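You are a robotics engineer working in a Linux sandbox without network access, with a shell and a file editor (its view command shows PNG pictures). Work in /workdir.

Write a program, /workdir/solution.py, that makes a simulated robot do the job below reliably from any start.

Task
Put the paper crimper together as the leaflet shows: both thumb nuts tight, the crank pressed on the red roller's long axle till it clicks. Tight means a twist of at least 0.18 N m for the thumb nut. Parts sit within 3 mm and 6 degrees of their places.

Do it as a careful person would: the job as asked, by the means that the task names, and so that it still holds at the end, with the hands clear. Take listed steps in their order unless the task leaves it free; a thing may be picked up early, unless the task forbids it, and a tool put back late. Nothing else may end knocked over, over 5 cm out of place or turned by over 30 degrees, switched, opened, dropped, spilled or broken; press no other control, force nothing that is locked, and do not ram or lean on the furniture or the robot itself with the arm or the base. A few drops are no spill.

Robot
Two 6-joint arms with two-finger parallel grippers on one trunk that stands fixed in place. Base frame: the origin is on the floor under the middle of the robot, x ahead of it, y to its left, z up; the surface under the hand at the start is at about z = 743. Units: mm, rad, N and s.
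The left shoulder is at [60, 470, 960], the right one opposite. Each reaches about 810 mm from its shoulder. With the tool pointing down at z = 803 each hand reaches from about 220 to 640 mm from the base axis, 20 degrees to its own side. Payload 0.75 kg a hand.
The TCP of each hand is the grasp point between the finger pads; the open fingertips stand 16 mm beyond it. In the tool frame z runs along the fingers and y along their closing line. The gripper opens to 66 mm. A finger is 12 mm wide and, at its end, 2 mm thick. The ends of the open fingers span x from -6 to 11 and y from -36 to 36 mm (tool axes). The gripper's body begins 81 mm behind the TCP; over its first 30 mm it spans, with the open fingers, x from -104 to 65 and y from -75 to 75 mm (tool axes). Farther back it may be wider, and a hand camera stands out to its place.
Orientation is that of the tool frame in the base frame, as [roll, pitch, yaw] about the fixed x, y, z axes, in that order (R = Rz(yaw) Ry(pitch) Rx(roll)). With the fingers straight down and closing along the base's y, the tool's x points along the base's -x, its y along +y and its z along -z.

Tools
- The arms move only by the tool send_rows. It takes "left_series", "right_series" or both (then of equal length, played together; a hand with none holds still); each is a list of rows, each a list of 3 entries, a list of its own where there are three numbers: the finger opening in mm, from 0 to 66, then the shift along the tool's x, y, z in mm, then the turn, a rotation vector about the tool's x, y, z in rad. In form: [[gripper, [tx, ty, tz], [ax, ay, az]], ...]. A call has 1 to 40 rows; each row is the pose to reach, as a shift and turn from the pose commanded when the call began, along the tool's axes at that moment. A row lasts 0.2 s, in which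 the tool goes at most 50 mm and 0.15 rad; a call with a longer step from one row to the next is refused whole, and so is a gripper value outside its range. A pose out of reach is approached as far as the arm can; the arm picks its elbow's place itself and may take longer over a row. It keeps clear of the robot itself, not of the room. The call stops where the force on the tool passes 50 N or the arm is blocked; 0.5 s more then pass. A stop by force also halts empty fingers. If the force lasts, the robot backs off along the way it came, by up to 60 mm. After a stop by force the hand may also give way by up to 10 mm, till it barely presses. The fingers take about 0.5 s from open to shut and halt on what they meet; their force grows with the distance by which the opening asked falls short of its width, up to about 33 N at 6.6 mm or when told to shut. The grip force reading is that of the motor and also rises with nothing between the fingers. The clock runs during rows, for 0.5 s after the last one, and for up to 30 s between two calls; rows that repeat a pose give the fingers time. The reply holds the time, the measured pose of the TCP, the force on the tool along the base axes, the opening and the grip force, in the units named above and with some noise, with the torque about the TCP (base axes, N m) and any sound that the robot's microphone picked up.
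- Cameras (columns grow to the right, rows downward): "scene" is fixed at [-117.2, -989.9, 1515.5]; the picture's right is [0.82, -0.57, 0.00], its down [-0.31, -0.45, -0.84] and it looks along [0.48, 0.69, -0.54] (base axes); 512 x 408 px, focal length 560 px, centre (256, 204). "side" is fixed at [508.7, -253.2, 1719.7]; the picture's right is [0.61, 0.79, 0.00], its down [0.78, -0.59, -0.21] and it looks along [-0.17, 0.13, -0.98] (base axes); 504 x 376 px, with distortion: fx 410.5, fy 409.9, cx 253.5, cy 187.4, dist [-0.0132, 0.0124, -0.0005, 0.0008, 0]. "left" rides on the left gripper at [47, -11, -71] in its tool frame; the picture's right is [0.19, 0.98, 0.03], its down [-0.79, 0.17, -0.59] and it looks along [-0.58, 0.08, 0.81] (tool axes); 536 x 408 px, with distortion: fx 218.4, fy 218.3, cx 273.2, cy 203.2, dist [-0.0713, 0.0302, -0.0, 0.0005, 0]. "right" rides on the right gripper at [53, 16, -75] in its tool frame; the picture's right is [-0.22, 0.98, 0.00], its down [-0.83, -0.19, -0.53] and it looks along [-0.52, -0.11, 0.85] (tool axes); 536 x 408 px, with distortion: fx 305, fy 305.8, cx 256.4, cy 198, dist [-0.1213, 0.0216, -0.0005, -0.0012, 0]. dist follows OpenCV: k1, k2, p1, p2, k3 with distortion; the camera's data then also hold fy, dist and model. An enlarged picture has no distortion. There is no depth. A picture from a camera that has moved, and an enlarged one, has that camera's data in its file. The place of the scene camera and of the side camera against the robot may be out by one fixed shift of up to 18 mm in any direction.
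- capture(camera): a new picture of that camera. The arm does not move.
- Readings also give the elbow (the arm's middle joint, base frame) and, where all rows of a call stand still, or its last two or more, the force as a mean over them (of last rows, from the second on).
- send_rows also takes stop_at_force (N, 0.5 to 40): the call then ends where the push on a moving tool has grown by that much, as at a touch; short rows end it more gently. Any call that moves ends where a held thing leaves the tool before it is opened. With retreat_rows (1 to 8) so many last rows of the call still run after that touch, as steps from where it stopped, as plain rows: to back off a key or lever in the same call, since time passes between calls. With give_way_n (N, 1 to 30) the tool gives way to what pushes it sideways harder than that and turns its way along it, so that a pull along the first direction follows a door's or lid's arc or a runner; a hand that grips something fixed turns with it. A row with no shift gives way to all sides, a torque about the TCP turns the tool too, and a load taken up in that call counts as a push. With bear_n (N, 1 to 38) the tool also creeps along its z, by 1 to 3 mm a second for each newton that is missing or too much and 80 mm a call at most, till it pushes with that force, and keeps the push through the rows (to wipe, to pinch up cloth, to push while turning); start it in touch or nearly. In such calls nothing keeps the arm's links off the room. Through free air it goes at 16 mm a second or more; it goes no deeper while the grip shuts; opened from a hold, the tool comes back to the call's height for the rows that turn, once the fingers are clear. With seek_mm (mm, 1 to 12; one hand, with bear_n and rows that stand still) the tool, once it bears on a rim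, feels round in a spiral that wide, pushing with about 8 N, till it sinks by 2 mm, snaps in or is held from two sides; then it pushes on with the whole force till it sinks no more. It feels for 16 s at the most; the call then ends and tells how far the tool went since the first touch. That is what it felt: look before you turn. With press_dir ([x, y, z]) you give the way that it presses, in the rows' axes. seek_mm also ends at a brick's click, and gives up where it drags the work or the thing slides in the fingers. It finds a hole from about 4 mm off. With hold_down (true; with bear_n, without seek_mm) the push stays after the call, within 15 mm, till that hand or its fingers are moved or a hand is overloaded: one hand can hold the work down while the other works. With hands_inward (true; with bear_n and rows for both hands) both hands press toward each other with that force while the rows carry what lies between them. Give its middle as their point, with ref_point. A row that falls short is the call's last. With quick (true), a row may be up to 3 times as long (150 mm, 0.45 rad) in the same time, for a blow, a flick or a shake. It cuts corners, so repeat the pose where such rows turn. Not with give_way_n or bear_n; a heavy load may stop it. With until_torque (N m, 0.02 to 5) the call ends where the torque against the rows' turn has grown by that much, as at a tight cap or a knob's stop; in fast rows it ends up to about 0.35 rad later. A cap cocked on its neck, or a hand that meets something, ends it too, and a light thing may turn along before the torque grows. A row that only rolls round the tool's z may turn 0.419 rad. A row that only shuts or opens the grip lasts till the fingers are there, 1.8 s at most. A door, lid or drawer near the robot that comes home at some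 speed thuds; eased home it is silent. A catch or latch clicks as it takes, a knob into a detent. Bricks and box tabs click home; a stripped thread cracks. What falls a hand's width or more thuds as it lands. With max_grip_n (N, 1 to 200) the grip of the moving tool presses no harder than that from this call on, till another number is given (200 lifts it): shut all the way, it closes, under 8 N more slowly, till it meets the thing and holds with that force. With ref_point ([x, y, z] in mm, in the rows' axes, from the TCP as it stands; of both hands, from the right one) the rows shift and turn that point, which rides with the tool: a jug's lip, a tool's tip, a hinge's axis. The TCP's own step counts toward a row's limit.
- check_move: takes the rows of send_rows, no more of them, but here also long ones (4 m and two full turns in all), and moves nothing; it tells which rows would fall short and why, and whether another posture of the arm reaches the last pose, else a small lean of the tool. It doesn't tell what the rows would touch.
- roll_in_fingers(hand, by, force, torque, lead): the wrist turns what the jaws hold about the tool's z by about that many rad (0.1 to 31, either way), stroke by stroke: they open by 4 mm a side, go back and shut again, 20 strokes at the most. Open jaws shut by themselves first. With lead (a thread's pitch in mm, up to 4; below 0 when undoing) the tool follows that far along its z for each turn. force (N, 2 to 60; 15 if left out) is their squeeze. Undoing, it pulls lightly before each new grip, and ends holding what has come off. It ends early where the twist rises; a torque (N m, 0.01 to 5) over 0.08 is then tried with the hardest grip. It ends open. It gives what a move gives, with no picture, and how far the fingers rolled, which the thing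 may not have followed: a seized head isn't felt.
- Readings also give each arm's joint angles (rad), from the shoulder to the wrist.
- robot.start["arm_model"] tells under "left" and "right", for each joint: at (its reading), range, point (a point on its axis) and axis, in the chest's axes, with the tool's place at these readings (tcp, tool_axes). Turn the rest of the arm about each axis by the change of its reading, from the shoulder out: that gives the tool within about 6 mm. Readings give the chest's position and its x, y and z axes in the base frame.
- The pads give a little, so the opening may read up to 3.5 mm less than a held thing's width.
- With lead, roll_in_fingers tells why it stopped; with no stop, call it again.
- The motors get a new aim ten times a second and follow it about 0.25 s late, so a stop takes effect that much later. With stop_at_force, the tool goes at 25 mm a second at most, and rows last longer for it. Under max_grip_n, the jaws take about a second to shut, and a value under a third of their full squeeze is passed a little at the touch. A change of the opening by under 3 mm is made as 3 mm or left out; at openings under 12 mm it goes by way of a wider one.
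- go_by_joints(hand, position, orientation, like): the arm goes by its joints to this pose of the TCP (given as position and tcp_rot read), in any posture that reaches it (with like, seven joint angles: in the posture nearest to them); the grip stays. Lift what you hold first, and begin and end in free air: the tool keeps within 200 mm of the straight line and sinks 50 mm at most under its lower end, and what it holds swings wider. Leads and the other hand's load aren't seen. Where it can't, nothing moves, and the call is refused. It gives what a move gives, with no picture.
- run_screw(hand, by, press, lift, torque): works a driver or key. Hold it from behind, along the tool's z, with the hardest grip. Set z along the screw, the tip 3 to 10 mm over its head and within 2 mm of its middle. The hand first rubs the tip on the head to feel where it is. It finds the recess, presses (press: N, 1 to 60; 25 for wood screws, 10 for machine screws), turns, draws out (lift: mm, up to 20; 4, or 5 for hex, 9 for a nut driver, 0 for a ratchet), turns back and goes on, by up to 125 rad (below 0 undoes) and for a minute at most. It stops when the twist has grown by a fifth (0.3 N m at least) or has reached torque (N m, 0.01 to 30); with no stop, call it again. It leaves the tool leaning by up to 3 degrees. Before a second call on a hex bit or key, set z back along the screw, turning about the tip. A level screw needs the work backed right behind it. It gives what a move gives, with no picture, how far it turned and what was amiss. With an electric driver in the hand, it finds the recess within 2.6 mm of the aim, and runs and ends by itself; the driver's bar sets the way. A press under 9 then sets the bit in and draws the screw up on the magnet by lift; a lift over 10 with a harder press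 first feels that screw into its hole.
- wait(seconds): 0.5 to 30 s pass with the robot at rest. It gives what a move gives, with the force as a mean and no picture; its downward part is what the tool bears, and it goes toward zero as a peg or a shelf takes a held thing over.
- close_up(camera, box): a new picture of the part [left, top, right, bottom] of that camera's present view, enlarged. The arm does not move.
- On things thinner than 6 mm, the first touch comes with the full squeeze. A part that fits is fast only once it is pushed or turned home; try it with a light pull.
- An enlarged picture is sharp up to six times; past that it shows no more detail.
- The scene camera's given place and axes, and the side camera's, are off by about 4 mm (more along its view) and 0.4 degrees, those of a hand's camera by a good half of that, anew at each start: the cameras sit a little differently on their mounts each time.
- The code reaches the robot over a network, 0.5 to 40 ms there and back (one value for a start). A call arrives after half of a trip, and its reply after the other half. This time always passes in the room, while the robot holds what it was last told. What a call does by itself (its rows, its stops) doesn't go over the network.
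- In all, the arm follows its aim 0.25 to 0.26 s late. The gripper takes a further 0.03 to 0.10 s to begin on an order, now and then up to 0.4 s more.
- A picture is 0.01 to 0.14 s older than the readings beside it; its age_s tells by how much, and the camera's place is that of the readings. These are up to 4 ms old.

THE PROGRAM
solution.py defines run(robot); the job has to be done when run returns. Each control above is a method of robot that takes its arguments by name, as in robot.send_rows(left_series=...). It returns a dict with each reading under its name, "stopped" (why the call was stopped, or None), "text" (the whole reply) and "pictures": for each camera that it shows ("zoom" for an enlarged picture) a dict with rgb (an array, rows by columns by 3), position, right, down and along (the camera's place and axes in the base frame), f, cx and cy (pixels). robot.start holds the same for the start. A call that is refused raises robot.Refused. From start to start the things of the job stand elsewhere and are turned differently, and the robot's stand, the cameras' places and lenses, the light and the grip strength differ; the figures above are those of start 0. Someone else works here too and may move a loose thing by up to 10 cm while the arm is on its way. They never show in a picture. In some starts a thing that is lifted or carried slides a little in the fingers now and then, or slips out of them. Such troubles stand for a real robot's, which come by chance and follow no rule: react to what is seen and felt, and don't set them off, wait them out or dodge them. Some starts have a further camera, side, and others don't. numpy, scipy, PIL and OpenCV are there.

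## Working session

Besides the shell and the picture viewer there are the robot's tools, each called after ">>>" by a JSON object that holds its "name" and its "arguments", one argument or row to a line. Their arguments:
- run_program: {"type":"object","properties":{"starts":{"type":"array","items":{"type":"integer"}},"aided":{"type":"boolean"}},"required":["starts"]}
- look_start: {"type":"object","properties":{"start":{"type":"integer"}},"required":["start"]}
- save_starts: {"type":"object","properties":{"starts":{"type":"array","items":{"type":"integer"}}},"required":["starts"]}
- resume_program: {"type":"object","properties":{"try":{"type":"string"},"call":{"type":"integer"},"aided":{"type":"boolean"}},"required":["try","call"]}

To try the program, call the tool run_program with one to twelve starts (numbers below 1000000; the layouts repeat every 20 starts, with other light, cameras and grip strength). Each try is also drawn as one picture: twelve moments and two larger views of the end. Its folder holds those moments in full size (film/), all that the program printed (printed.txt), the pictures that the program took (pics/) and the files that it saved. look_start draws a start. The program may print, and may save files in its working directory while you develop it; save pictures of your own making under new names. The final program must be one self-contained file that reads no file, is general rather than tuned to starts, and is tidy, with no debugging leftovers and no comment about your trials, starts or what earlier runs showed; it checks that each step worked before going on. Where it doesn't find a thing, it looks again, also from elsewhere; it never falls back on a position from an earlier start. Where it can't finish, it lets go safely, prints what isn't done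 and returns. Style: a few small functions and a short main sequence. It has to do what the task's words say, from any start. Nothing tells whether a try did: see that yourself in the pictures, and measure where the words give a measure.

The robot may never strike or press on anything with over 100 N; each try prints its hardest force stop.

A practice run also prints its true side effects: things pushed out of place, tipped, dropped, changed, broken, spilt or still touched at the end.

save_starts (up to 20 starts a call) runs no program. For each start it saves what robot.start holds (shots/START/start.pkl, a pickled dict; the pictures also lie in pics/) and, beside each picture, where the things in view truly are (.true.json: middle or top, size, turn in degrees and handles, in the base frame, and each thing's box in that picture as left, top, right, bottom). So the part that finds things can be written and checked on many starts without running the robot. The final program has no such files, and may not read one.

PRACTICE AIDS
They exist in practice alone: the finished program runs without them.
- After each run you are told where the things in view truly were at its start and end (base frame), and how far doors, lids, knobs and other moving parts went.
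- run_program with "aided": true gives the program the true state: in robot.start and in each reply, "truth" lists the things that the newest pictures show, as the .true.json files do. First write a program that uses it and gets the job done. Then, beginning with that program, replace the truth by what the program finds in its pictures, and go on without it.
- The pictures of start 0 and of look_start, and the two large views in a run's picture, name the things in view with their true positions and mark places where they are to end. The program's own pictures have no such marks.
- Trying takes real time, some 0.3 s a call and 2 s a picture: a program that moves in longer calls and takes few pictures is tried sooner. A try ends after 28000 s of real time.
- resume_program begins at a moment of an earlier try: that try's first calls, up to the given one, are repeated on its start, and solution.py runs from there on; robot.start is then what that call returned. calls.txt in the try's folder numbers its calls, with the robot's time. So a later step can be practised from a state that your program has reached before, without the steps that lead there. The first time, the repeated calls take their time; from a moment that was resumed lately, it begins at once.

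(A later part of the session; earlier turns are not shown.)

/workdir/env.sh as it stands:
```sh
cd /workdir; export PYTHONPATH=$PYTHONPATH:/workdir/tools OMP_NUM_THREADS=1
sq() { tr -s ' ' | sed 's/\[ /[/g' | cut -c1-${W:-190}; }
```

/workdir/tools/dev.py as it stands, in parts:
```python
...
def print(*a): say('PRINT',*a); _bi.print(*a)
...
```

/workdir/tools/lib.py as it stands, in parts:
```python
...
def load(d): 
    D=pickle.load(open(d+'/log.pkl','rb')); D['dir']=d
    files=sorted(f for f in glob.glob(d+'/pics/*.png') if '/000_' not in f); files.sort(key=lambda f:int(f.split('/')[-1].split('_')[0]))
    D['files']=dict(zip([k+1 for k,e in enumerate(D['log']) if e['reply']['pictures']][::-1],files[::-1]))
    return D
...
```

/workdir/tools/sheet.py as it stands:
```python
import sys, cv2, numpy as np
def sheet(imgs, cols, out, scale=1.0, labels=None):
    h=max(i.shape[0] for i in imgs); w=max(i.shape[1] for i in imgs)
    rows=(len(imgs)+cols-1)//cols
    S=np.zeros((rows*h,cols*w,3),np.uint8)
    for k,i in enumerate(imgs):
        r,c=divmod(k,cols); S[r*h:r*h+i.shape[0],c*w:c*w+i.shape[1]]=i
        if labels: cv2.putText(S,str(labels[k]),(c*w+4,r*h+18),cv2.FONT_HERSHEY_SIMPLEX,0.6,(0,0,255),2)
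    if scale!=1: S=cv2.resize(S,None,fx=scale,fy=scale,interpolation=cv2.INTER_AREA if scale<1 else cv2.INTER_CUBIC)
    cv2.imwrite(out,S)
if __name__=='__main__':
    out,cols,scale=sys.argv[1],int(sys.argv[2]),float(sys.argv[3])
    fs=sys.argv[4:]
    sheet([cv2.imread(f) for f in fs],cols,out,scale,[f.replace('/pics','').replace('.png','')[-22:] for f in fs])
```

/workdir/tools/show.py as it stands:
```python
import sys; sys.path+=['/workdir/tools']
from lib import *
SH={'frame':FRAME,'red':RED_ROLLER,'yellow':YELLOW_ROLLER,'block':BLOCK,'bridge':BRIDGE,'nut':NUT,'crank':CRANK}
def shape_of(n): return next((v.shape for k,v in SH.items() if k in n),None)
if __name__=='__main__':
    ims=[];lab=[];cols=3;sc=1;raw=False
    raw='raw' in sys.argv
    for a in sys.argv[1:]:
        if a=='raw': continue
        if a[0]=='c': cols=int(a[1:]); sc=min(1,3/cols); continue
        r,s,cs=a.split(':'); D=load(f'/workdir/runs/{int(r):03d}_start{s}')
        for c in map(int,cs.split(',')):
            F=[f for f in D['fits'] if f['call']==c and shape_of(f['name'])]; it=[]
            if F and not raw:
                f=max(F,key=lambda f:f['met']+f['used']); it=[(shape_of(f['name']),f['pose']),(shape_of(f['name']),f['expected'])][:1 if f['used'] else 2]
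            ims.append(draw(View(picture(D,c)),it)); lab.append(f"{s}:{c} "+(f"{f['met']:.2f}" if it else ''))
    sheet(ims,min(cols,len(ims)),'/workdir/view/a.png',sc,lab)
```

>>> {"name": "run_program", "arguments": {
  "starts": [141,151,132,133,134,135,136,137]
}}

```text
start 141: the program ran to its end; ended at 917 s after 710 calls; force stops 0; side effects: none; picture: runs/022_start141/film.png
truly, at the start (base frame, mm): crimper frame middle [373.0, 33.0, 803.0], turned -165.0 degrees; red fluted roller middle [344.0, 256.0, 754.0], turned -106.0 degrees; yellow fluted roller middle [425.0, 278.0, 754.0], turned 8.0 degrees; bearing block middle [578.0, 14.0, 751.0], turned -130.0 degrees; bearing block middle [356.0, 146.0, 751.0], turned -97.0 degrees; top bridge middle [600.0, -127.0, 751.0], turned 128.0 degrees; thumb nut middle [490.0, -142.0, 746.0], turned -146.0 degrees; thumb nut middle [632.0, -76.0, 746.0], turned 44.0 degrees; hand crank middle [525.0, 273.0, 748.0], turned -54.0 degrees; purple project board middle [460.0, 57.0, 739.0], turned -81.0 degrees; blue cloth middle [656.0, -811.0, 732.0], its own corners [[428.0, -644.0, 732.0], [490.0, -1040.0, 732.0], [885.0, -978.0, 732.0], [823.0, -582.0, 732.0]], 100% lying open
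truly, at the end (base frame, mm): crimper frame middle [382.0, -69.0, 803.0], turned 120.0 degrees; red fluted roller middle [377.0, -62.0, 790.0], turned 30.0 degrees; yellow fluted roller middle [382.0, -69.0, 818.0], turned -150.0 degrees; bearing block middle [351.0, -16.0, 833.0], turned 120.0 degrees; bearing block middle [412.0, -122.0, 833.0], turned -60.0 degrees; top bridge middle [473.0, 141.0, 744.0], turned -180.0 degrees; thumb nut middle [490.0, -142.0, 746.0], turned -146.0 degrees; thumb nut middle [632.0, -76.0, 746.0], turned 44.0 degrees; hand crank middle [525.0, 273.0, 748.0], turned -54.0 degrees
Trouble: the right arm stopped: stopped in row 2 (right hand): the held thing left the tool; the commanded pose is now the measured one
Trouble: the bridge doesn't go in
Trouble: the bridge doesn't go in
Trouble: the bridge doesn't go in
Not fitted: bridge, first nut, second nut, crank

start 151: the program ran to its end; ended at 1013 s after 739 calls; force stops 0; side effects: crimper bridge on the floor; picture: runs/022_start151/film.png
truly, at the start (base frame, mm): crimper frame middle [541.0, -9.0, 805.0], turned -64.0 degrees; red fluted roller middle [329.0, 211.0, 754.0], turned 13.0 degrees; yellow fluted roller middle [413.0, 235.0, 754.0], turned 10.0 degrees; bearing block middle [440.0, -4.0, 752.0], turned 174.0 degrees; bearing block middle [645.0, -230.0, 752.0], turned -69.0 degrees; top bridge middle [584.0, -214.0, 749.0], turned 51.0 degrees; thumb nut middle [299.0, 55.0, 747.0], turned -62.0 degrees; thumb nut middle [363.0, -229.0, 747.0], turned 89.0 degrees; hand crank middle [499.0, 268.0, 748.0], turned 148.0 degrees; purple project board middle [452.0, 6.0, 739.0], turned -80.0 degrees
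truly, at the end (base frame, mm): crimper frame middle [428.0, -182.0, 805.0], turned 119.0 degrees; red fluted roller middle [424.0, -175.0, 792.0], turned 29.0 degrees; yellow fluted roller middle [428.0, -183.0, 821.0], turned 29.0 degrees; bearing block middle [459.0, -238.0, 836.0], turned 119.0 degrees; bearing block middle [398.0, -127.0, 836.0], turned -61.0 degrees; top bridge middle [241.0, -192.0, -5.0], turned 123.0 degrees; thumb nut middle [299.0, 55.0, 747.0], turned -62.0 degrees; thumb nut middle [363.0, -229.0, 747.0], turned 89.0 degrees; hand crank middle [499.0, 268.0, 748.0], turned 148.0 degrees
Trouble: the right arm stopped: stopped in row 11 (right hand): the held thing left the tool; the commanded pose is now the measured one
Trouble: no hand can take the part to its seat
Trouble: the bridge doesn't go in
Trouble: the bridge doesn't go in
Not fitted: bridge, first nut, second nut, crank

start 132: the program ran to its end; ended at 1176 s after 722 calls; force stops 0; side effects: none; picture: runs/022_start132/film.png
truly, at the start (base frame, mm): crimper frame middle [320.0, -46.0, 806.0], turned 80.0 degrees; red fluted roller middle [323.0, 237.0, 755.0], turned 78.0 degrees; yellow fluted roller middle [411.0, 250.0, 755.0], turned 2.0 degrees; bearing block middle [459.0, 141.0, 753.0], turned 121.0 degrees; bearing block middle [445.0, -128.0, 753.0], turned 20.0 degrees; top bridge middle [533.0, -217.0, 752.0], turned 76.0 degrees; thumb nut middle [544.0, 64.0, 747.0], turned -54.0 degrees; thumb nut middle [516.0, -76.0, 747.0], turned -56.0 degrees; hand crank middle [518.0, 255.0, 749.0], turned -73.0 degrees; purple project board middle [420.0, 15.0, 740.0], turned -88.0 degrees; crimper leaflet middle [720.0, 137.0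, 864.0], turned -84.0 degrees
truly, at the end (base frame, mm): crimper frame middle [315.0, -113.0, 806.0], turned 102.0 degrees; red fluted roller middle [312.0, -103.0, 793.0], turned 12.0 degrees; yellow fluted roller middle [314.0, -113.0, 822.0], turned 12.0 degrees; bearing block middle [301.0, -50.0, 838.0], turned 102.0 degrees; bearing block middle [328.0, -176.0, 838.0], turned -78.0 degrees; top bridge middle [315.0, -113.0, 856.0], turned 102.0 degrees; thumb nut middle [289.0, -52.0, 866.0], turned -57.0 degrees; thumb nut middle [340.0, -174.0, 866.0], turned -45.0 degrees; hand crank middle [277.0, -19.0, 798.0], turned -168.0 degrees

start 133: the program ran to its end; ended at 1704 s after 1058 calls; force stops 0; side effects: none; picture: runs/022_start133/film.png
truly, at the start (base frame, mm): crimper frame middle [468.0, -23.0, 810.0], turned -83.0 degrees; red fluted roller middle [351.0, 267.0, 759.0], turned 14.0 degrees; yellow fluted roller middle [437.0, 287.0, 759.0], turned 7.0 degrees; bearing block middle [445.0, 107.0, 756.0], turned 122.0 degrees; bearing block middle [378.0, -46.0, 756.0], turned 42.0 degrees; top bridge middle [570.0, -178.0, 756.0], turned 105.0 degrees; thumb nut middle [376.0, -284.0, 751.0], turned -101.0 degrees; thumb nut middle [560.0, -46.0, 751.0], turned 4.0 degrees; hand crank middle [524.0, 316.0, 753.0], turned 97.0 degrees; purple project board middle [464.0, 54.0, 743.0], turned -83.0 degrees
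truly, at the end (base frame, mm): crimper frame middle [430.0, -179.0, 810.0], turned 132.0 degrees; red fluted roller middle [423.0, -172.0, 797.0], turned 42.0 degrees; yellow fluted roller middle [430.0, -179.0, 826.0], turned -138.0 degrees; bearing block middle [473.0, -227.0, 842.0], turned 132.0 degrees; bearing block middle [386.0, -131.0, 842.0], turned 132.0 degrees; top bridge middle [430.0, -178.0, 859.0], turned -48.0 degrees; thumb nut middle [482.0, -220.0, 870.0], turned 77.0 degrees; thumb nut middle [378.0, -139.0, 870.0], turned 88.0 degrees; hand crank middle [351.0, -115.0, 801.0], turned -138.0 degrees
Trouble: the left arm stopped: stopped in row 5 (left hand): the held thing left the tool; the commanded pose is now the measured one

start 134: the program ran to its end; ended at 1168 s after 746 calls; force stops 0; side effects: none; picture: runs/022_start134/film.png
truly, at the start (base frame, mm): crimper frame middle [455.0, 18.0, 820.0], turned 175.0 degrees; red fluted roller middle [370.0, 292.0, 769.0], turned -175.0 degrees; yellow fluted roller middle [284.0, 267.0, 769.0], turned 129.0 degrees; bearing block middle [397.0, 182.0, 766.0], turned 142.0 degrees; bearing block middle [512.0, -239.0, 766.0], turned -111.0 degrees; top bridge middle [549.0, -149.0, 765.0], turned -80.0 degrees; thumb nut middle [318.0, 62.0, 761.0], turned 23.0 degrees; thumb nut middle [422.0, -241.0, 761.0], turned -29.0 degrees; hand crank middle [459.0, 286.0, 763.0], turned -161.0 degrees; purple project board middle [412.0, 58.0, 753.0], turned -80.0 degrees
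truly, at the end (base frame, mm): crimper frame middle [340.0, -56.0, 820.0], turned 121.0 degrees; red fluted roller middle [335.0, -47.0, 807.0], turned 31.0 degrees; yellow fluted roller middle [340.0, -56.0, 837.0], turned 31.0 degrees; bearing block middle [306.0, 1.0, 853.0], turned 121.0 degrees; bearing block middle [373.0, -112.0, 853.0], turned -59.0 degrees; top bridge middle [340.0, -55.0, 870.0], turned -59.0 degrees; thumb nut middle [296.0, -5.0, 881.0], turned 18.0 degrees; thumb nut middle [383.0, -106.0, 881.0], turned -45.0 degrees; hand crank middle [275.0, 23.0, 802.0], turned -149.0 degrees

start 135: the program ran to its end; ended at 1138 s after 707 calls; force stops 0; side effects: none; picture: runs/022_start135/film.png
truly, at the start (base frame, mm): crimper frame middle [507.0, -47.0, 808.0], turned -76.0 degrees; red fluted roller middle [305.0, 144.0, 756.0], turned 10.0 degrees; yellow fluted roller middle [393.0, 159.0, 756.0], turned 2.0 degrees; bearing block middle [381.0, 27.0, 754.0], turned 84.0 degrees; bearing block middle [420.0, -93.0, 754.0], turned 159.0 degrees; top bridge middle [531.0, -281.0, 753.0], turned -84.0 degrees; thumb nut middle [445.0, -223.0, 748.0], turned -97.0 degrees; thumb nut middle [392.0, -201.0, 748.0], turned -146.0 degrees; hand crank middle [477.0, 155.0, 750.0], turned -140.0 degrees; purple project board middle [407.0, -79.0, 741.0], turned -87.0 degrees
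truly, at the end (base frame, mm): crimper frame middle [340.0, -86.0, 808.0], turned 102.0 degrees; red fluted roller middle [338.0, -76.0, 795.0], turned 12.0 degrees; yellow fluted roller middle [340.0, -86.0, 825.0], turned 12.0 degrees; bearing block middle [327.0, -21.0, 841.0], turned -78.0 degrees; bearing block middle [354.0, -150.0, 841.0], turned -78.0 degrees; top bridge middle [340.0, -86.0, 858.0], turned 102.0 degrees; thumb nut middle [365.0, -148.0, 869.0], turned -57.0 degrees; thumb nut middle [315.0, -24.0, 869.0], turned -149.0 degrees; hand crank middle [304.0, 11.0, 799.0], turned -168.0 degrees

start 136: the program ran to its end; ended at 559 s after 361 calls; force stops 0; side effects: none; picture: runs/022_start136/film.png
truly, at the start (base frame, mm): crimper frame middle [317.0, -143.0, 805.0], turned -155.0 degrees; red fluted roller middle [287.0, 31.0, 757.0], turned -10.0 degrees; yellow fluted roller middle [370.0, 19.0, 757.0], turned -66.0 degrees; bearing block middle [424.0, -484.0, 743.0], turned 60.0 degrees; bearing block middle [248.0, -292.0, 754.0], turned -1.0 degrees; top bridge middle [343.0, -409.0, 754.0], turned -89.0 degrees; thumb nut middle [429.0, -277.0, 749.0], turned 175.0 degrees; thumb nut middle [417.0, -392.0, 749.0], turned -142.0 degrees; hand crank middle [448.0, -18.0, 751.0], turned 10.0 degrees; purple project board middle [315.0, -196.0, 742.0], turned -104.0 degrees; crimper leaflet middle [624.0, -205.0, 867.0], turned -106.0 degrees
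truly, at the end (base frame, mm): crimper frame middle [269.0, -140.0, 805.0], turned -104.0 degrees; red fluted roller middle [266.0, -148.0, 793.0], turned 166.0 degrees; yellow fluted roller middle [269.0, -140.0, 820.0], turned -14.0 degrees; bearing block middle [424.0, -484.0, 743.0], turned 60.0 degrees; bearing block middle [254.0, -199.0, 835.0], turned 76.0 degrees; top bridge middle [343.0, -410.0, 754.0], turned -89.0 degrees; thumb nut middle [429.0, -277.0, 749.0], turned 175.0 degrees; thumb nut middle [417.0, -392.0, 749.0], turned -142.0 degrees; hand crank middle [448.0, -18.0, 751.0], turned 10.0 degrees; purple project board middle [314.0, -196.0, 742.0], turned -104.0 degrees
Trouble: no hand can take the part to its seat
Trouble: no hand can take the part to its seat
Trouble: no hand can take the part to its seat
Trouble: no hand can take the part to its seat
Not fitted: second block, bridge, first nut, second nut, crank

start 137: the program ran to its end; ended at 1191 s after 748 calls; force stops 0; side effects: none; picture: runs/022_start137/film.png
truly, at the start (base frame, mm): crimper frame middle [430.0, 54.0, 813.0], turned -5.0 degrees; red fluted roller middle [333.0, 228.0, 764.0], turned 11.0 degrees; yellow fluted roller middle [417.0, 244.0, 764.0], turned 4.0 degrees; bearing block middle [497.0, -56.0, 761.0], turned 87.0 degrees; bearing block middle [430.0, -272.0, 761.0], turned 122.0 degrees; top bridge middle [532.0, -213.0, 761.0], turned -87.0 degrees; thumb nut middle [605.0, -228.0, 756.0], turned 73.0 degrees; thumb nut middle [578.0, 10.0, 756.0], turned -100.0 degrees; hand crank middle [527.0, 252.0, 758.0], turned 154.0 degrees; purple project board middle [436.0, 17.0, 749.0], turned -85.0 degrees; crimper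 leaflet middle [742.0, 107.0, 874.0], turned -92.0 degrees
truly, at the end (base frame, mm): crimper frame middle [348.0, -11.0, 813.0], turned 117.0 degrees; red fluted roller middle [345.0, -3.0, 801.0], turned 27.0 degrees; yellow fluted roller middle [349.0, -11.0, 829.0], turned -153.0 degrees; bearing block middle [377.0, -67.0, 844.0], turned 117.0 degrees; bearing block middle [320.0, 44.0, 844.0], turned 117.0 degrees; top bridge middle [349.0, -11.0, 861.0], turned -63.0 degrees; thumb nut middle [387.0, -62.0, 872.0], turned 52.0 degrees; thumb nut middle [310.0, 39.0, 872.0], turned -36.0 degrees; hand crank middle [307.0, 76.0, 785.0], turned 27.0 degrees
Trouble: the second block isn't where it was
Trouble: the right arm stopped: stopped in row 4 (right hand): the held thing left the tool; the commanded pose is now the measured one
```

```bash
. /workdir/env.sh; for s in 141 151; do tools/ev 22 $s | grep -A30 "PLAN bridge" | cut -c1-130| grep -v "PRINT.*held"; done; tools/lg 22 141 | grep -A13 -m1 "PLAN bridge" | cut -c1-100; tools/lg 22 151 | grep -A13 -m1 "PLAN bridge" | cut -c1-100
```

```text
[322] PLAN bridge right [603.2 -130.9 750.1] lean [-12.1 -9.6] [0 15.2] seat [398 -17]
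[344] TEXT  2 (right hand): the held thing left the tool*
[359] SLIDE [398 -18] 126 to [400 -150] 120 11
[384] SLID [404 -152] 119
[394] PLAN bridge left [498.7 30 743.8] lean [-16.1 33] [36.6 -0] seat [405 -152]
[471] PRINT Trouble: the bridge doesn't go in
[495] SLIDE [405 -152] 118 to [388 -75] 120 6
[517] SLID [385 -70] 120
[524] PLAN bridge left [512.8 11.8 743.7] lean [0.1 28.5] [28.5 -0] seat [385 -71]
[589] PRINT Trouble: the bridge doesn't go in
[615] PLAN bridge left [500.5 88.1 743.4] lean [-9.7 16.9] [19.5 -0] seat [384 -71]
[684] PRINT Trouble: the bridge doesn't go in
[684] PRINT Not fitted: bridge, first nut, second nut, crank
[426] PLAN bridge right [585.9 -212.8 747.5] up [0 -0.1 1] lean [-7 -3.6] [-9.9 -0] seat [356 -81]
[436] TEXT heard: thud| 11 (right hand): the held thing left the tool*
[447] SLIDE [355 -82] 106 to [462 -162] 120 9
[470] SLID [463 -165] 119
[519] PRINT Trouble: no hand can take the part to its seat
[529] SLIDE [463 -165] 119 to [425 -175] 120 3
[546] SLID [428 -182] 119
[554] PLAN bridge right [499 -91.1 742.7] lean [-0.3 0.2] [0 -0] seat [428 -181]
[625] PRINT Trouble: the bridge doesn't go in
[653] PLAN bridge right [360.7 0.2 742.9] lean [0 0] [0 -0] seat [429 -181]
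[729] PRINT Trouble: the bridge doesn't go in
[729] PRINT Not fitted: bridge, first nut, second nut, crank
[738] TEXT heard: thud, thud| 15 (right hand): the held thing left the tool*
[322] PLAN bridge right [603.2 -130.9 750.1] up [0. -0. 1.] w 37.3 lean [-12.1 -9.6] [-0. 15.2] seat
[324] saw bridge met 0.84 shown 0.89 chi 1 off [0.2 0.5 0.4 -0.4 0.2 -0.2]
[325] glide [1.1 -1.1 -0.8 -0. 0.1 -0.2] [-12. -6. 2.]
[326] saw bridge met 0.83 shown 0.87 chi 1 off [0.1 -0.1 0.2 -0.3 0.1 -0.1]
[327] glide [-0.9 0.6 -0.5 -0. 0.1 -0.1] [-11. -7. 2.]
[328] glide [-0.3 -1.2 0.2 -0.2 -0.1 0.2] [-11. -7. 2.]
[329] glide [-0. -0.3 -0.5 -0. 0.2 -0.1] [-13. -9. 2.]
[330] grip 36.4
[331] glide [-0.6 -0.8 -7.4 -0.2 0.3 0.] [2. 0. -7.]
[333] saw bridge met 0.80 shown 0.76 chi 6 off [0.4 -0.8 -0.6 1.6 -0.7 0.2]
[334] saw frame met 0.83 shown 0.15 chi 4 off [-0.4 1. -0.1 -0.2 0.1 -0.2]
[336] saw frame met 0.82 shown 0.75 chi 1 off [0.2 -0.4 -0.3 -0.1 -0.1 0.1]
[337] glide [1.3 1. 0.1 0.4 -0.1 0.1] [0. -0. 1.]
[338] glide [1.2 0.7 1. -0.1 -0.1 -0.1] [1. 2. 2.]
[426] PLAN bridge right [585.9 -212.8 747.5] up [-0. -0.1 1.] w 38.7 lean [-7. -3.6] [-9.9 -0.] seat
[428] saw bridge met 0.88 shown 0.77 chi 2 off [-1.2 0.6 0.7 -0.4 0.5 -0.4]
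[429] glide [-1.3 -1.3 -1.2 -0.1 0.3 0.3] [-9. -6. 2.]
[430] saw bridge met 0.88 shown 0.79 chi 1 off [-0.1 -0.1 0.3 -0.5 -0.1 -0.]
[431] glide [0.4 0.1 0.8 0. 0.2 0.1] [-8. -5. 2.]
[432] glide [-0.3 -0.6 -1.2 -0.1 0.1 -0.1] [-9. -4. 2.]
[433] glide [0.6 -0.1 2.3 0.1 -0.1 -0.4] [-12. -7. 6.]
[434] grip 37.9
[435] glide [-1.6 -0.3 -7.4 -0.3 0.4 0.3] [-0. 1. -6.]
[436] TEXT heard: thud|stopped in row 11 (right hand): the held thing left the tool*
[437] anchor [0.3 -0.7 0.5 -0.2 -0.1 0.] [-2. -3. -4.]
[437] PRINT Trouble: the right arm stopped: stopped in row 11 (right hand): the held thing left the 
[438] anchor [0. 0. 0. 0. 0. 0.] [1. 2. -2.]
[439] grip 0.0
```

```bash
. /workdir/env.sh; tools/lg 22 141 339 345| cut -c1-90; for s in 133 137; do tools/lg 22 $s | grep -B4 "TEXT.*left the tool" | cut -c1-90; done; python tools/show.py 22:141:339,394 22:151:430,554 c4 raw; tools/lg 22 136 | grep -B3 -m1 PRINT | cut -c1-90; python - <<'E'
from lib import *
for s,a,b in((141,330,345),(151,433,437)):
  D=load(f'runs/022_start{s}')
  print([(k,r['time_s'],r['right_gripper_width'],r['right_grip_force']) for k in range(a,b) for r in [D['log'][k-1]['reply']] if 'right_grip_force' in r])
E
```

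```text
[339] saw bridge met 0.77 shown 0.84 chi 6 off [-1.2 0.1 -0.7 2.3 0.2 0.]
[340] saw frame met 0.82 shown 0.09 chi 1 off [0.4 -0.4 0.2 -0.1 -0.1 -0.2]
[341] saw bridge met 0.77 shown 0.76 chi 2 off [0.2 -0.1 -0.1 1. 0.1 0.]
[342] glide [0.8 -0.6 -2.3 -0.3 0.2 -0.2] [7. 10. -2.]
[343] glide [0.3 -0.7 0.1 -0.2 0.1 -0.1] [6. 11. -1.]
[344] TEXT stopped in row 2 (right hand): the held thing left the tool*
[345] anchor [0.1 -0.2 0. -0. -0. -0.] [1. 2. -0.]
[345] PRINT Trouble: the right arm stopped: stopped in row 2 (right hand): the held thing 
[363] glide [-0.3 -6.2 6.9 -1.2 -0.7 -1.] [8. -17. 3.]
[364] glide [0.5 0.1 0.7 0.2 -0.1 0.1] [7. -12. 2.]
[365] glide [-5.5 -5.7 0.4 -0.7 0. 0.7] [5. -14. 0.]
[366] glide [-9.7 -5.3 0.2 -0. 0.2 -0.6] [2. -13. -0.]
[367] TEXT stopped in row 5 (left hand): the held thing left the tool*
[356] glide [-0.5 -1.4 -2. -0.1 0.3 -0.] [-4. -3. 2.]
[357] glide [0.3 -0.8 -0.1 -0. -0. 0.] [-0. -0. 2.]
[358] glide [2.6 1.8 2. 0.4 -0.7 0.] [0. 0. 3.]
[359] grip 37.0
[360] TEXT stopped in row 4 (right hand): the held thing left the tool*
[301] examine second block [435. -476. 751.] 0.75 1.00
[301] saw block met 0.75 shown 1.00 chi 2 off [0. -10.6 0. 0.2 -0. -0.7]
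[303] saw block met 0.76 shown 1.00 chi 1 off [-0.9 -1.1 0.4 0. 0.6 0.9]
[303] PRINT Trouble: no hand can take the part to its seat
[(330, 477.2, 36.4, 33.4), (331, 478.6, 36.4, 32.5), (332, 481.8, 36.4, 33.5), (335, 486.9, 36.4, 33.4), (337, 488.9, 36.4, 32.5), (338, 490.1, 36.4, 33.6), (342, 491.9, 36.4, 33.3), (343, 492.9, 36.4, 32.8), (344, 494.0, 0.0, 25.8)]
[(433, 646.7, 52.6, 0.0), (434, 647.9, 37.9, 32.6), (435, 649.2, 37.9, 33.3), (436, 652.4, 0.0, 24.6)]
```

View /workdir/view/a.png

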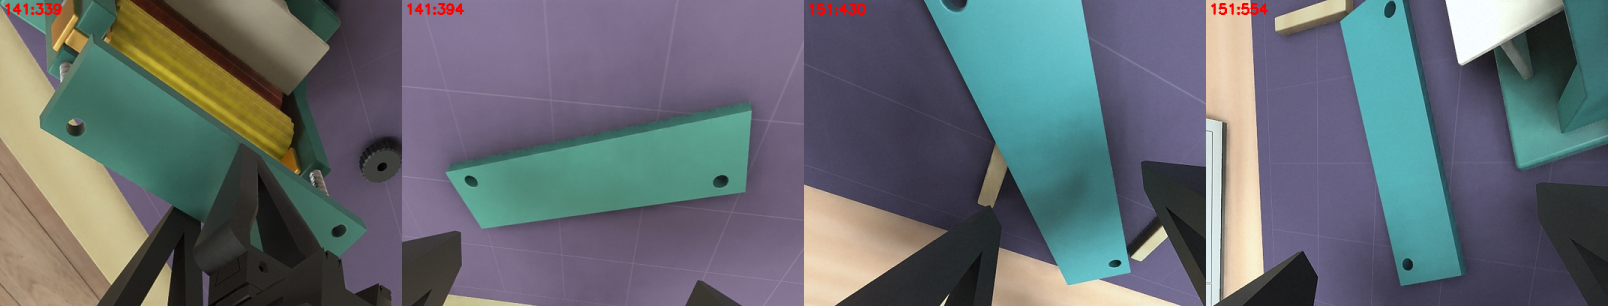

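```bash
. /workdir/env.sh; cd /workdir; wc -l src/*; cat src/a_geometry.py src/b_shapes.py src/f_parts.py
```

```text
   78 src/a_geometry.py
  166 src/b_shapes.py
  164 src/c_vision.py
   63 src/d_filter.py
  209 src/e_arm.py
  136 src/f_parts.py
  166 src/g_bench.py
  151 src/h_moving.py
  171 src/i_planning.py
  341 src/j_skills.py
   22 src/z_main.py
 1667 total
"""Assembles the paper crimper: rollers, bearing blocks, bridge, thumb nuts, crank.

Every part has a small solid model whose edges are fitted to the hand cameras' pictures. One Kalman filter turns
these fits into the parts' poses, the kit's size and the arms' own errors. Units: mm, rad, N.
"""
import itertools
import re
from contextlib import suppress
from dataclasses import dataclass
from functools import cached_property, lru_cache
from types import SimpleNamespace

import cv2
import numpy as np
from numpy.linalg import inv, norm
from scipy import ndimage
from scipy.spatial import ConvexHull

# ---------------------------------------------------------------------------------------------------- geometry

X, Y, Z = np.eye(3)


def unit(v):
    return v / np.maximum(norm(v, axis=-1, keepdims=True), 1e-9)


def shift(*p):
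    T = np.eye(4)
    T[:3, 3] = np.hstack(p)
    return T


def turn(v):
    T = np.eye(4)
    T[:3, :3] = cv2.Rodrigues(np.array(v, float))[0]
    return T


def turn_vector(T):
    return cv2.Rodrigues(np.ascontiguousarray(T[:3, :3]))[0].ravel()


def placed(T, p):
    """The pose with T's orientation at the point p."""
    return shift(p - T[:3, 3]) @ T


def carry(T, points):
    return points @ T[:3, :3].T + T[:3, 3]


def nudged(T, step):
    return T @ shift(step[:3]) @ turn(step[3:])


def gap(A, B):
    """The shift and turn, along A's own axes, that lead from A to B."""
    D = inv(A) @ B
    return np.r_[D[:3, 3], turn_vector(D)]


def swing(a, b):
    """The least turn that takes the direction a to b."""
    axis = np.cross(a, b)
    return turn(unit(axis) * np.arctan2(norm(axis), np.dot(a, b)))


def heading(v):
    return np.arctan2(v[..., 1], v[..., 0])


def around(count, span=2 * np.pi):
    return np.arange(count) * span / count


def face_up(face):
    return turn(np.pi * X) if face[2] < -0.999 else swing(face, Z)
# ------------------------------------------------------------------------------------------------------ shapes

TEAL, RED, YELLOW, BRASS, ORANGE, BLACK, WHITE, STEEL, HOLE = range(9)
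FAR = 20.0


def box(paint, xs, ys, zs):
    return paint, np.array(list(itertools.product(xs, ys, zs)), float)


def lathe(paint, axis, profile, at=(0, 0), sides=20):
    """A solid of revolution about the x (0) or z (2) axis; profile lists (place along the axis, radius)."""
    a = around(sides) + np.pi / sides
    rings = [np.c_[at[0] + r * np.cos(a), at[1] + r * np.sin(a), np.full(sides, h)] for h, r in profile]
    return paint, np.roll(np.vstack(rings), axis + 1, axis=1)


class Shape:
    """A union of painted convex solids. Its edges are sampled at that spacing and are true to about that grain."""

    def __init__(self, solids, spacing=2.5, grain=0.25):
        self.spacing, self.grain = spacing, grain
        self.paints = np.array([paint for paint, _ in solids])
        self.hulls = [ConvexHull(corners) for _, corners in solids]
        self.planes = [np.unique(hull.equations.round(5), axis=0) for hull in self.hulls]
        self.corners = np.vstack([corners for _, corners in solids])
        self.radius = norm(self.corners, axis=1).max()

    def distances(self, points):
        """About how far each point (row) lies outside each solid (column)."""
        return np.stack([(points @ f[:, :3].T + f[:, 3]).max(1) for f in self.planes], 1)

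    def entries(self, eye, points, grow=0.0):
        """Where the ray from eye (0) through each point (1) enters each solid; inf where it misses."""
        found = []
        for f in self.planes:
            start, rate = f[:, :3] @ eye + f[:, 3] - grow, (points - eye) @ f[:, :3].T + 1e-12
            t = -start / rate
            first, last = np.where(rate < 0, t, 0).max(1), np.where(rate > 0, t, np.inf).min(1)
            found.append(np.where(first < last, first, np.inf))
        return np.stack(found, 1)

    @cached_property
    def edges(self):
        """Points along all edges, each with its direction, the normals of its two faces and its solid."""
        rows = []
        for k, hull in enumerate(self.hulls):
            normals = hull.equations[:, :3]
            for (a, corner), b in np.ndenumerate(hull.neighbors):
                if a < b and normals[a] @ normals[b] < 0.9999:
                    p, q = hull.points[np.delete(hull.simplices[a], corner)]
                    n = max(1, round(norm(q - p) / self.spacing))
                    rows += [np.r_[p + (q - p) * (i + 0.5) / n, unit(q - p), normals[a], normals[b], k] for i in range(n)]
        rows = np.array(rows)
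        rows = rows[(self.distances(rows[:, :3]) < 0.05).sum(1) == 1]
        return *np.split(rows[:, :12], 4, axis=1), rows[:, 12].astype(int)

    @cached_property
    def dots(self):
        points = np.vstack([self.corners, self.edges[0]])
        return points[np.unique(points // (1.6 * self.spacing), axis=0, return_index=True)[1]]

    def nearest(self, points):
        """How near the points come, up to FAR."""
        near = ((points > self.corners.min(0) - FAR) & (points < self.corners.max(0) + FAR)).all(1)
        return self.distances(points[near]).min(initial=FAR) if near.any() else FAR

    def outline(self, eye):
        """The edge points that show from eye, with their directions, outward normals and paints."""
        points, along, one, other, solid = self.edges
        sight = unit(eye - points)
        a, b = (sight * one).sum(1), (sight * other).sum(1)
        crease = (np.minimum(a, b) > 0.15) & ((one * other).sum(1) < 0.5)
        keep = np.flatnonzero(((a * b < 0) | crease) & (np.abs((sight * along).sum(1)) < 0.97))
        entries = self.entries(eye, points[keep])
        entries[np.arange(len(keep)), solid[keep]] = np.inf
        keep = keep[entries.min(1) > 1]
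        out = unit(np.cross(along[keep], sight[keep]))
        out *= np.sign((out * (one + other)[keep]).sum(1))[:, None]
        return points[keep], along[keep], out, self.paints[solid[keep]]

    def paint_seen(self, eye, points):
        entries = self.entries(eye, points)
        return np.where(np.isfinite(entries.min(1)), self.paints[entries.argmin(1)], -1)


def clearance(one, others):
    """The room, up to FAR, between a body (a shape with its pose) and other bodies."""
    (shape, pose), room = one, FAR
    for other, there in others:
        T = inv(pose) @ there
        if norm(T[:3, 3]) < shape.radius + other.radius + FAR:
            room = min(room, shape.nearest(carry(T, other.dots)), other.nearest(carry(inv(T), shape.dots)))
    return room


def behind(bodies, eye, points):
    """Which of the points some body hides from the eye."""
    found = np.zeros(len(points), bool)
    for shape, pose in bodies:
        start, ends = carry(inv(pose), eye), carry(inv(pose), points)
        near = norm(np.cross(unit(ends - start), start), axis=1) < shape.radius + 2
        if near.any():
            found[near] |= (abs(shape.entries(start, ends[near], 1.0) - 0.52) < 0.48).any(1)
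    return found


# The kit at its nominal size. In the frame x runs along the rollers to the crank's side, the shelf is at -y.
UPRIGHT_X, STUD_Y, POST_TOP, STUD_TOP, RED_Z, YELLOW_Z = 66.0, 11.9, 112.6, 134.5, 54.0, 84.0
BRIDGE_TOP, THREAD = 120.8, 5.8
FINGERTIP = (16.0, (-2.0, 8.0), (0.0, 1.7))


def frame_shape():
    solids = [box(TEAL, (-79.8, 79.8), (-49.6, 49.6), (0, 11)), box(WHITE, (-52.2, 52.2), (-50.1, -18.8), (64.5, 66)),
              box(WHITE, (-45, 45), (-40, -36.5), (8, 65))]
    for side in (-1, 1):
        xs = (60.2 * side, 71.9 * side)
        stud = ((POST_TOP - 1, 2.9), (STUD_TOP - 0.8, 2.9), (STUD_TOP, 2.2))
        solids += [box(TEAL, xs, (-7, 7), (8, 49.8)), lathe(STEEL, 2, stud, (UPRIGHT_X * side, STUD_Y * side), 12)]
        for y in (-1, 1):
            flare = [(x, y * width, z) for x in xs for width, z in ((18.3, 49.5), (30.2, 10), (15, 10))]
            solids += [box(TEAL, xs, (4.5 * y, 18.3 * y), (8, POST_TOP)), (TEAL, np.array(flare))]
    return Shape(solids, 3.5)


def roller_shape(paint, axle_end):
    return Shape([lathe(paint, 0, ((-54.3, 13.8), (-53.3, 15.4), (53.3, 15.4), (54.3, 13.8))),
                  lathe(STEEL, 0, ((-57.3, 7.8), (57.3, 7.8)), sides=12), lathe(STEEL, 0, ((-74.6, 3.8), (axle_end, 3.8)), sides=12)], 1.8)


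def block_shape():
    flanges = [box(BRASS, (6.7 * side, 9.25 * side), (-8.85, 8.85), (-6.15, 12.15)) for side in (-1, 1)]
    return Shape(flanges + [box(BRASS, (-6.9, 6.9), (-3.85, 3.85), (-12.2, 12.15))], 1.2)


def bridge_shape():
    holes = [lathe(HOLE, 2, ((-4.1, 3.7), (4.1, 3.7)), (UPRIGHT_X * side, STUD_Y * side), 16) for side in (-1, 1)]
    return Shape([box(TEAL, (-78, 78), (-20, 20), (-4, 4))] + holes)


def nut_shape():
    return Shape([lathe(BLACK, 2, ((-2.5, 12.2), (-1.8, 12.9), (6.3, 12.9), (7, 12.2)), sides=40),
                  lathe(BLACK, 2, ((-7, 8), (-1, 8))), lathe(HOLE, 2, ((-7.1, 3.4), (7.1, 3.4)))], 1.5, 0.5)


def crank_shape():
    """The origin is the hub's middle; its bore opens to -x and the knob stands off along y."""
    knob = ((13, 5), (15.6, 9), (37.5, 9), (40, 6.5))
    return Shape([lathe(STEEL, 0, ((-10, 9), (10.3, 9))), box(STEEL, (7.4, 10.3), (3, 34), (-5, 5)),
                  lathe(ORANGE, 0, ((7.4, 5), (14, 5)), (34, 0), 12), lathe(ORANGE, 0, knob, (34, 0))], 1.5)


def finger_solids(width, profile):
    """Both fingers; profile lists places along the tool's z with their spans in x and, from the opening, in y."""
    return [(BLACK, np.array([(x, side * (width / 2 + y), z) for z, xs, ys in profile for x in xs for y in ys]))
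            for side in (-1, 1)]


@lru_cache
def hand_shape(width, camera):
    fingers = finger_solids(width, (FINGERTIP, (-50, (-26, 22), (5, 31)), (-78, (-26, 22), (5, 31))))
    body = [box(BLACK, (-28, 28), (-75, 75), (-102, -77)), box(BLACK, (-104, -20), (-25, 25), (-150, -98)),
            box(BLACK, (-35, 35), (-35, 35), (-235, -100))]
    housing = carry(nudged(np.eye(4), camera), box(BLACK, (-12, 12), (-12, 12), (-24, -1))[1])
    return Shape(fingers + body + [(BLACK, housing)], 4)
# ------------------------------------------------------------------------------------------------------- parts


@dataclass(eq=False)
class Kind:
    """What is known about a sort of part, at the kit's nominal size."""
    shape: Shape
    paint: int                  # It is spotted by a patch of this paint,
    patch: float                # of this radius,
    heart: tuple = (0, 0, 0)    # about this point.
    faces: tuple = (Z,)         # It lies with one of these directions up,
    yaws: tuple = (0,)          # and looks different at each of these yaws.
    spin: int = None            # It is round about this axis.
    trust: float = 0.3          # Its model's edges count this much,
    proof: float = 0.56         # and to know it, this share of them has to be met.
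    holds: tuple = ()           # It is gripped at a point, along a closing line, over a width, at a toll,
    depth: float = 6            # with the fingertips this far past the point.
    seats: tuple = ()           # It belongs at one of these poses in the frame,
    way: tuple = (0, 0, 1)      # comes in from this side
    entry: float = 0            # and first meets the frame this far from its seat,
    ends: tuple = (0,)          # at these places along its x.
    leans: tuple = ((0,), (0,))  # There the hand has room with these slopes along the frame's x and y.


def turned(pose, axis, count):
    return [pose @ turn(angle * axis) for angle in around(count)]


def round_holds(places, width, count, most):
    """Holds on a cylinder about x, with closing lines up to most steps off the level."""
    return [((x, 0, 0), turn(2 * np.pi * k / count * X)[:3, 1], width, abs(x - places[0]) / 10)
            for x in places for k in range(-most, most + 1)]


BOTH_ENDS = (-UPRIGHT_X, UPRIGHT_X)
ROUGH = 4.0  # The toll of a hold that serves to carry a part but not to fit it.
FRAME = Kind(frame_shape(), TEAL, 45, (0, 0, 30), yaws=around(24), trust=1,
             holds=[((x, 0, 66), Y, 36.6, 0) for x in BOTH_ENDS])
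RED_ROLLER = Kind(roller_shape(RED, 94), RED, 18, yaws=around(24), spin=0, trust=0.15,
                  holds=round_holds((0, -12, 12), 30, 30, 3), depth=5, seats=turned(shift(RED_Z * Z), X, 30),
                  entry=POST_TOP + 4 - RED_Z, ends=BOTH_ENDS, leans=((-0.2, 0, 0.2), (0.45,)))
YELLOW_ROLLER = Kind(roller_shape(YELLOW, 74.6), YELLOW, 18, yaws=around(12, np.pi), spin=0, trust=0.15,
                     holds=round_holds((0,), 30, 30, 3), depth=7,
                     seats=[T for end in turned(shift(YELLOW_Z * Z), Z, 2) for T in turned(end, X, 30)],
                     entry=POST_TOP + 4 - YELLOW_Z, ends=BOTH_ENDS, leans=((-0.36, 0, 0.36), (-0.2, 0.2)))
BLOCK = Kind(block_shape(), BRASS, 11, faces=(Z, X, Y, -Z, -X, -Y), yaws=around(16), trust=0.7, proof=0.64,
             holds=[((0, 0, 8), X, 18.5, 0), ((0, 0, 0), Z, 24.4, 0), ((6, 0, 3), Y, 17.7, ROUGH), ((-6, 0, 3), Y, 17.7, ROUGH),
                    ((0, 0, 3), unit(Y + X), 25, 1.5 * ROUGH), ((0, 0, 3), unit(Y - X), 25, 1.5 * ROUGH)],
             seats=turned(shift(UPRIGHT_X, 0, POST_TOP - 12.15), Z, 2), entry=24.4, leans=((0,), (-0.5, 0, 0.5)))
BRIDGE = Kind(bridge_shape(), TEAL, 25, yaws=around(16, np.pi), proof=0.64,
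              holds=[((0, 0, z), turn(tilt * X + yaw * Z)[:3, 1], 40 + 18 * abs(yaw), z / 4 + 9 * abs(tilt) + 14 * abs(yaw))
                     for z in (0, 3, 6) for tilt in (0, -0.15, 0.15, -0.27, 0.27) for yaw in (0, -0.45, 0.45)], depth=7,
              seats=turned(shift((POST_TOP + 4.1) * Z), Z, 2), entry=STUD_TOP - POST_TOP, ends=BOTH_ENDS, leans=((-0.5, 0, 0.5), (0,)))
NUT = Kind(nut_shape(), BLACK, 13, faces=(Z, -Z, X), yaws=around(8), spin=2,
           holds=[((0, 0, z), turn(angle * Z)[:3, 0], 26, toll) for z, toll in ((2, 0), (-1.5, 2)) for angle in around(6, np.pi)],
           seats=turned(shift(UPRIGHT_X, STUD_Y, BRIDGE_TOP + THREAD + 7), Z, 12), entry=STUD_TOP - BRIDGE_TOP - THREAD)
CRANK = Kind(crank_shape(), ORANGE, 11, (26, 34, 0), (Z, -Z), around(16), trust=0.2,
             holds=round_holds((-4.5,), 18, 24, 2), depth=4.5, seats=turned(shift(88, 0, RED_Z), X, 24),
             way=(1, 0, 0), entry=16.5, leans=((0.58,), (-0.3, 0, 0.3)))


class Part:
    """A piece of the kit. Its pose is estimated against what bears it: the board, a hand or the frame."""

    def __init__(self, belief, board, name, kind):
        self.belief, self.name, self.kind, self.shape = belief, name, kind, kind.shape
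        self.error = belief.add(np.zeros(6))
        self.found, self.bearer, self.offset = False, board, np.eye(4)
        self.berth = 70.0  # The hand that fetches it wants the frame this far off.

    def pose(self):
        return self.bearer.pose() @ nudged(self.offset, self.belief.x[self.error])

    def assume(self, bearer, pose, spread):
        self.found, self.bearer, self.offset = True, bearer, inv(bearer.pose()) @ pose
        self.belief.fade(self.error, 0, spread)

    def loosen(self, spread):
        self.belief.P[self.error, self.error] += spread

    def pass_to(self, bearer, spread):
        offset = inv(bearer.pose()) @ self.pose()
        self.belief.replace(self.error, lambda: gap(offset, inv(bearer.pose()) @ self.pose()))
        self.bearer, self.offset = bearer, offset
        self.loosen(spread)


# ------------------------------------------------------------------------------------------------------- board

CELL = 2.5
GRID = np.moveaxis(np.mgrid[100:850:CELL, -750:750:CELL, 0:1], 0, -1)[:, :, 0]
STAND = Shape([box(BLACK, (-100, 172), (-650, 650), (600, 835))], 30)
TABLE = Shape([box(BLACK, (0, 1000), (-900, 900), (-100, 0))], 300)
LEAFLET = Shape([(WHITE, np.array([(x + 0.65 * z, y, z) for x in (20, 300) for y in (-380, 380) for z in (0, 275)]))], 15)


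def cells(points):
    """The column and row of the grid under each point."""
    return ((points - GRID[0, 0]) / CELL)[..., 1::-1]


def lookup(chart, points):
    column, row = np.moveaxis(cells(points).round().astype(int), -1, 0)
    return chart[np.clip(row, 0, len(chart) - 1), np.clip(column, 0, len(chart.T) - 1)]


class Board:
    """The purple board: its height, its outline and where it is bare. The leaflet leans behind its far edge."""

    def __init__(self, belief):
        self.belief, self.height = belief, belief.add((8,))
        self.bare = np.zeros(GRID.shape[:2], bool)
        self.inside = np.zeros(GRID.shape[:2])
        self.far_edge = shift(440 * X)

    def pose(self):
        return shift(0, 0, 750 + self.belief.x[self.height])

    def walls(self):
        return [(STAND, np.eye(4)), (LEAFLET, self.pose() @ self.far_edge)]

    def note(self, above, visible):
        """Takes in a picture that is laid out on the grid."""
        r, g, b = np.moveaxis(above.logs, 2, 0)
        purple = visible & (b - g > 0.15) & (b - r > 0) & (r - g > -0.25 * (b - g))
        self.bare |= ndimage.binary_erosion(purple)
        patches, count = ndimage.label(ndimage.binary_dilation(ndimage.binary_opening(self.bare, iterations=3), iterations=2))
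        if count:
            largest = patches == np.bincount(patches[patches > 0]).argmax()
            corners = cv2.boxPoints(cv2.minAreaRect(np.float32(GRID[largest][:, :2]))).astype(float)
            yaw = (heading(corners[1] - corners[0]) + np.pi / 4) % (np.pi / 2) - np.pi / 4
            middle = shift(corners.mean(0), 0) @ turn(yaw * Z)
            half = abs(carry(inv(middle), np.r_[corners[0], 0]))
            self.inside = (half - abs(carry(inv(middle), GRID)))[..., :2].min(-1)
            if half[0] > 140 and half[1] > 250:
                self.far_edge = middle @ shift(half[0] * X)
```

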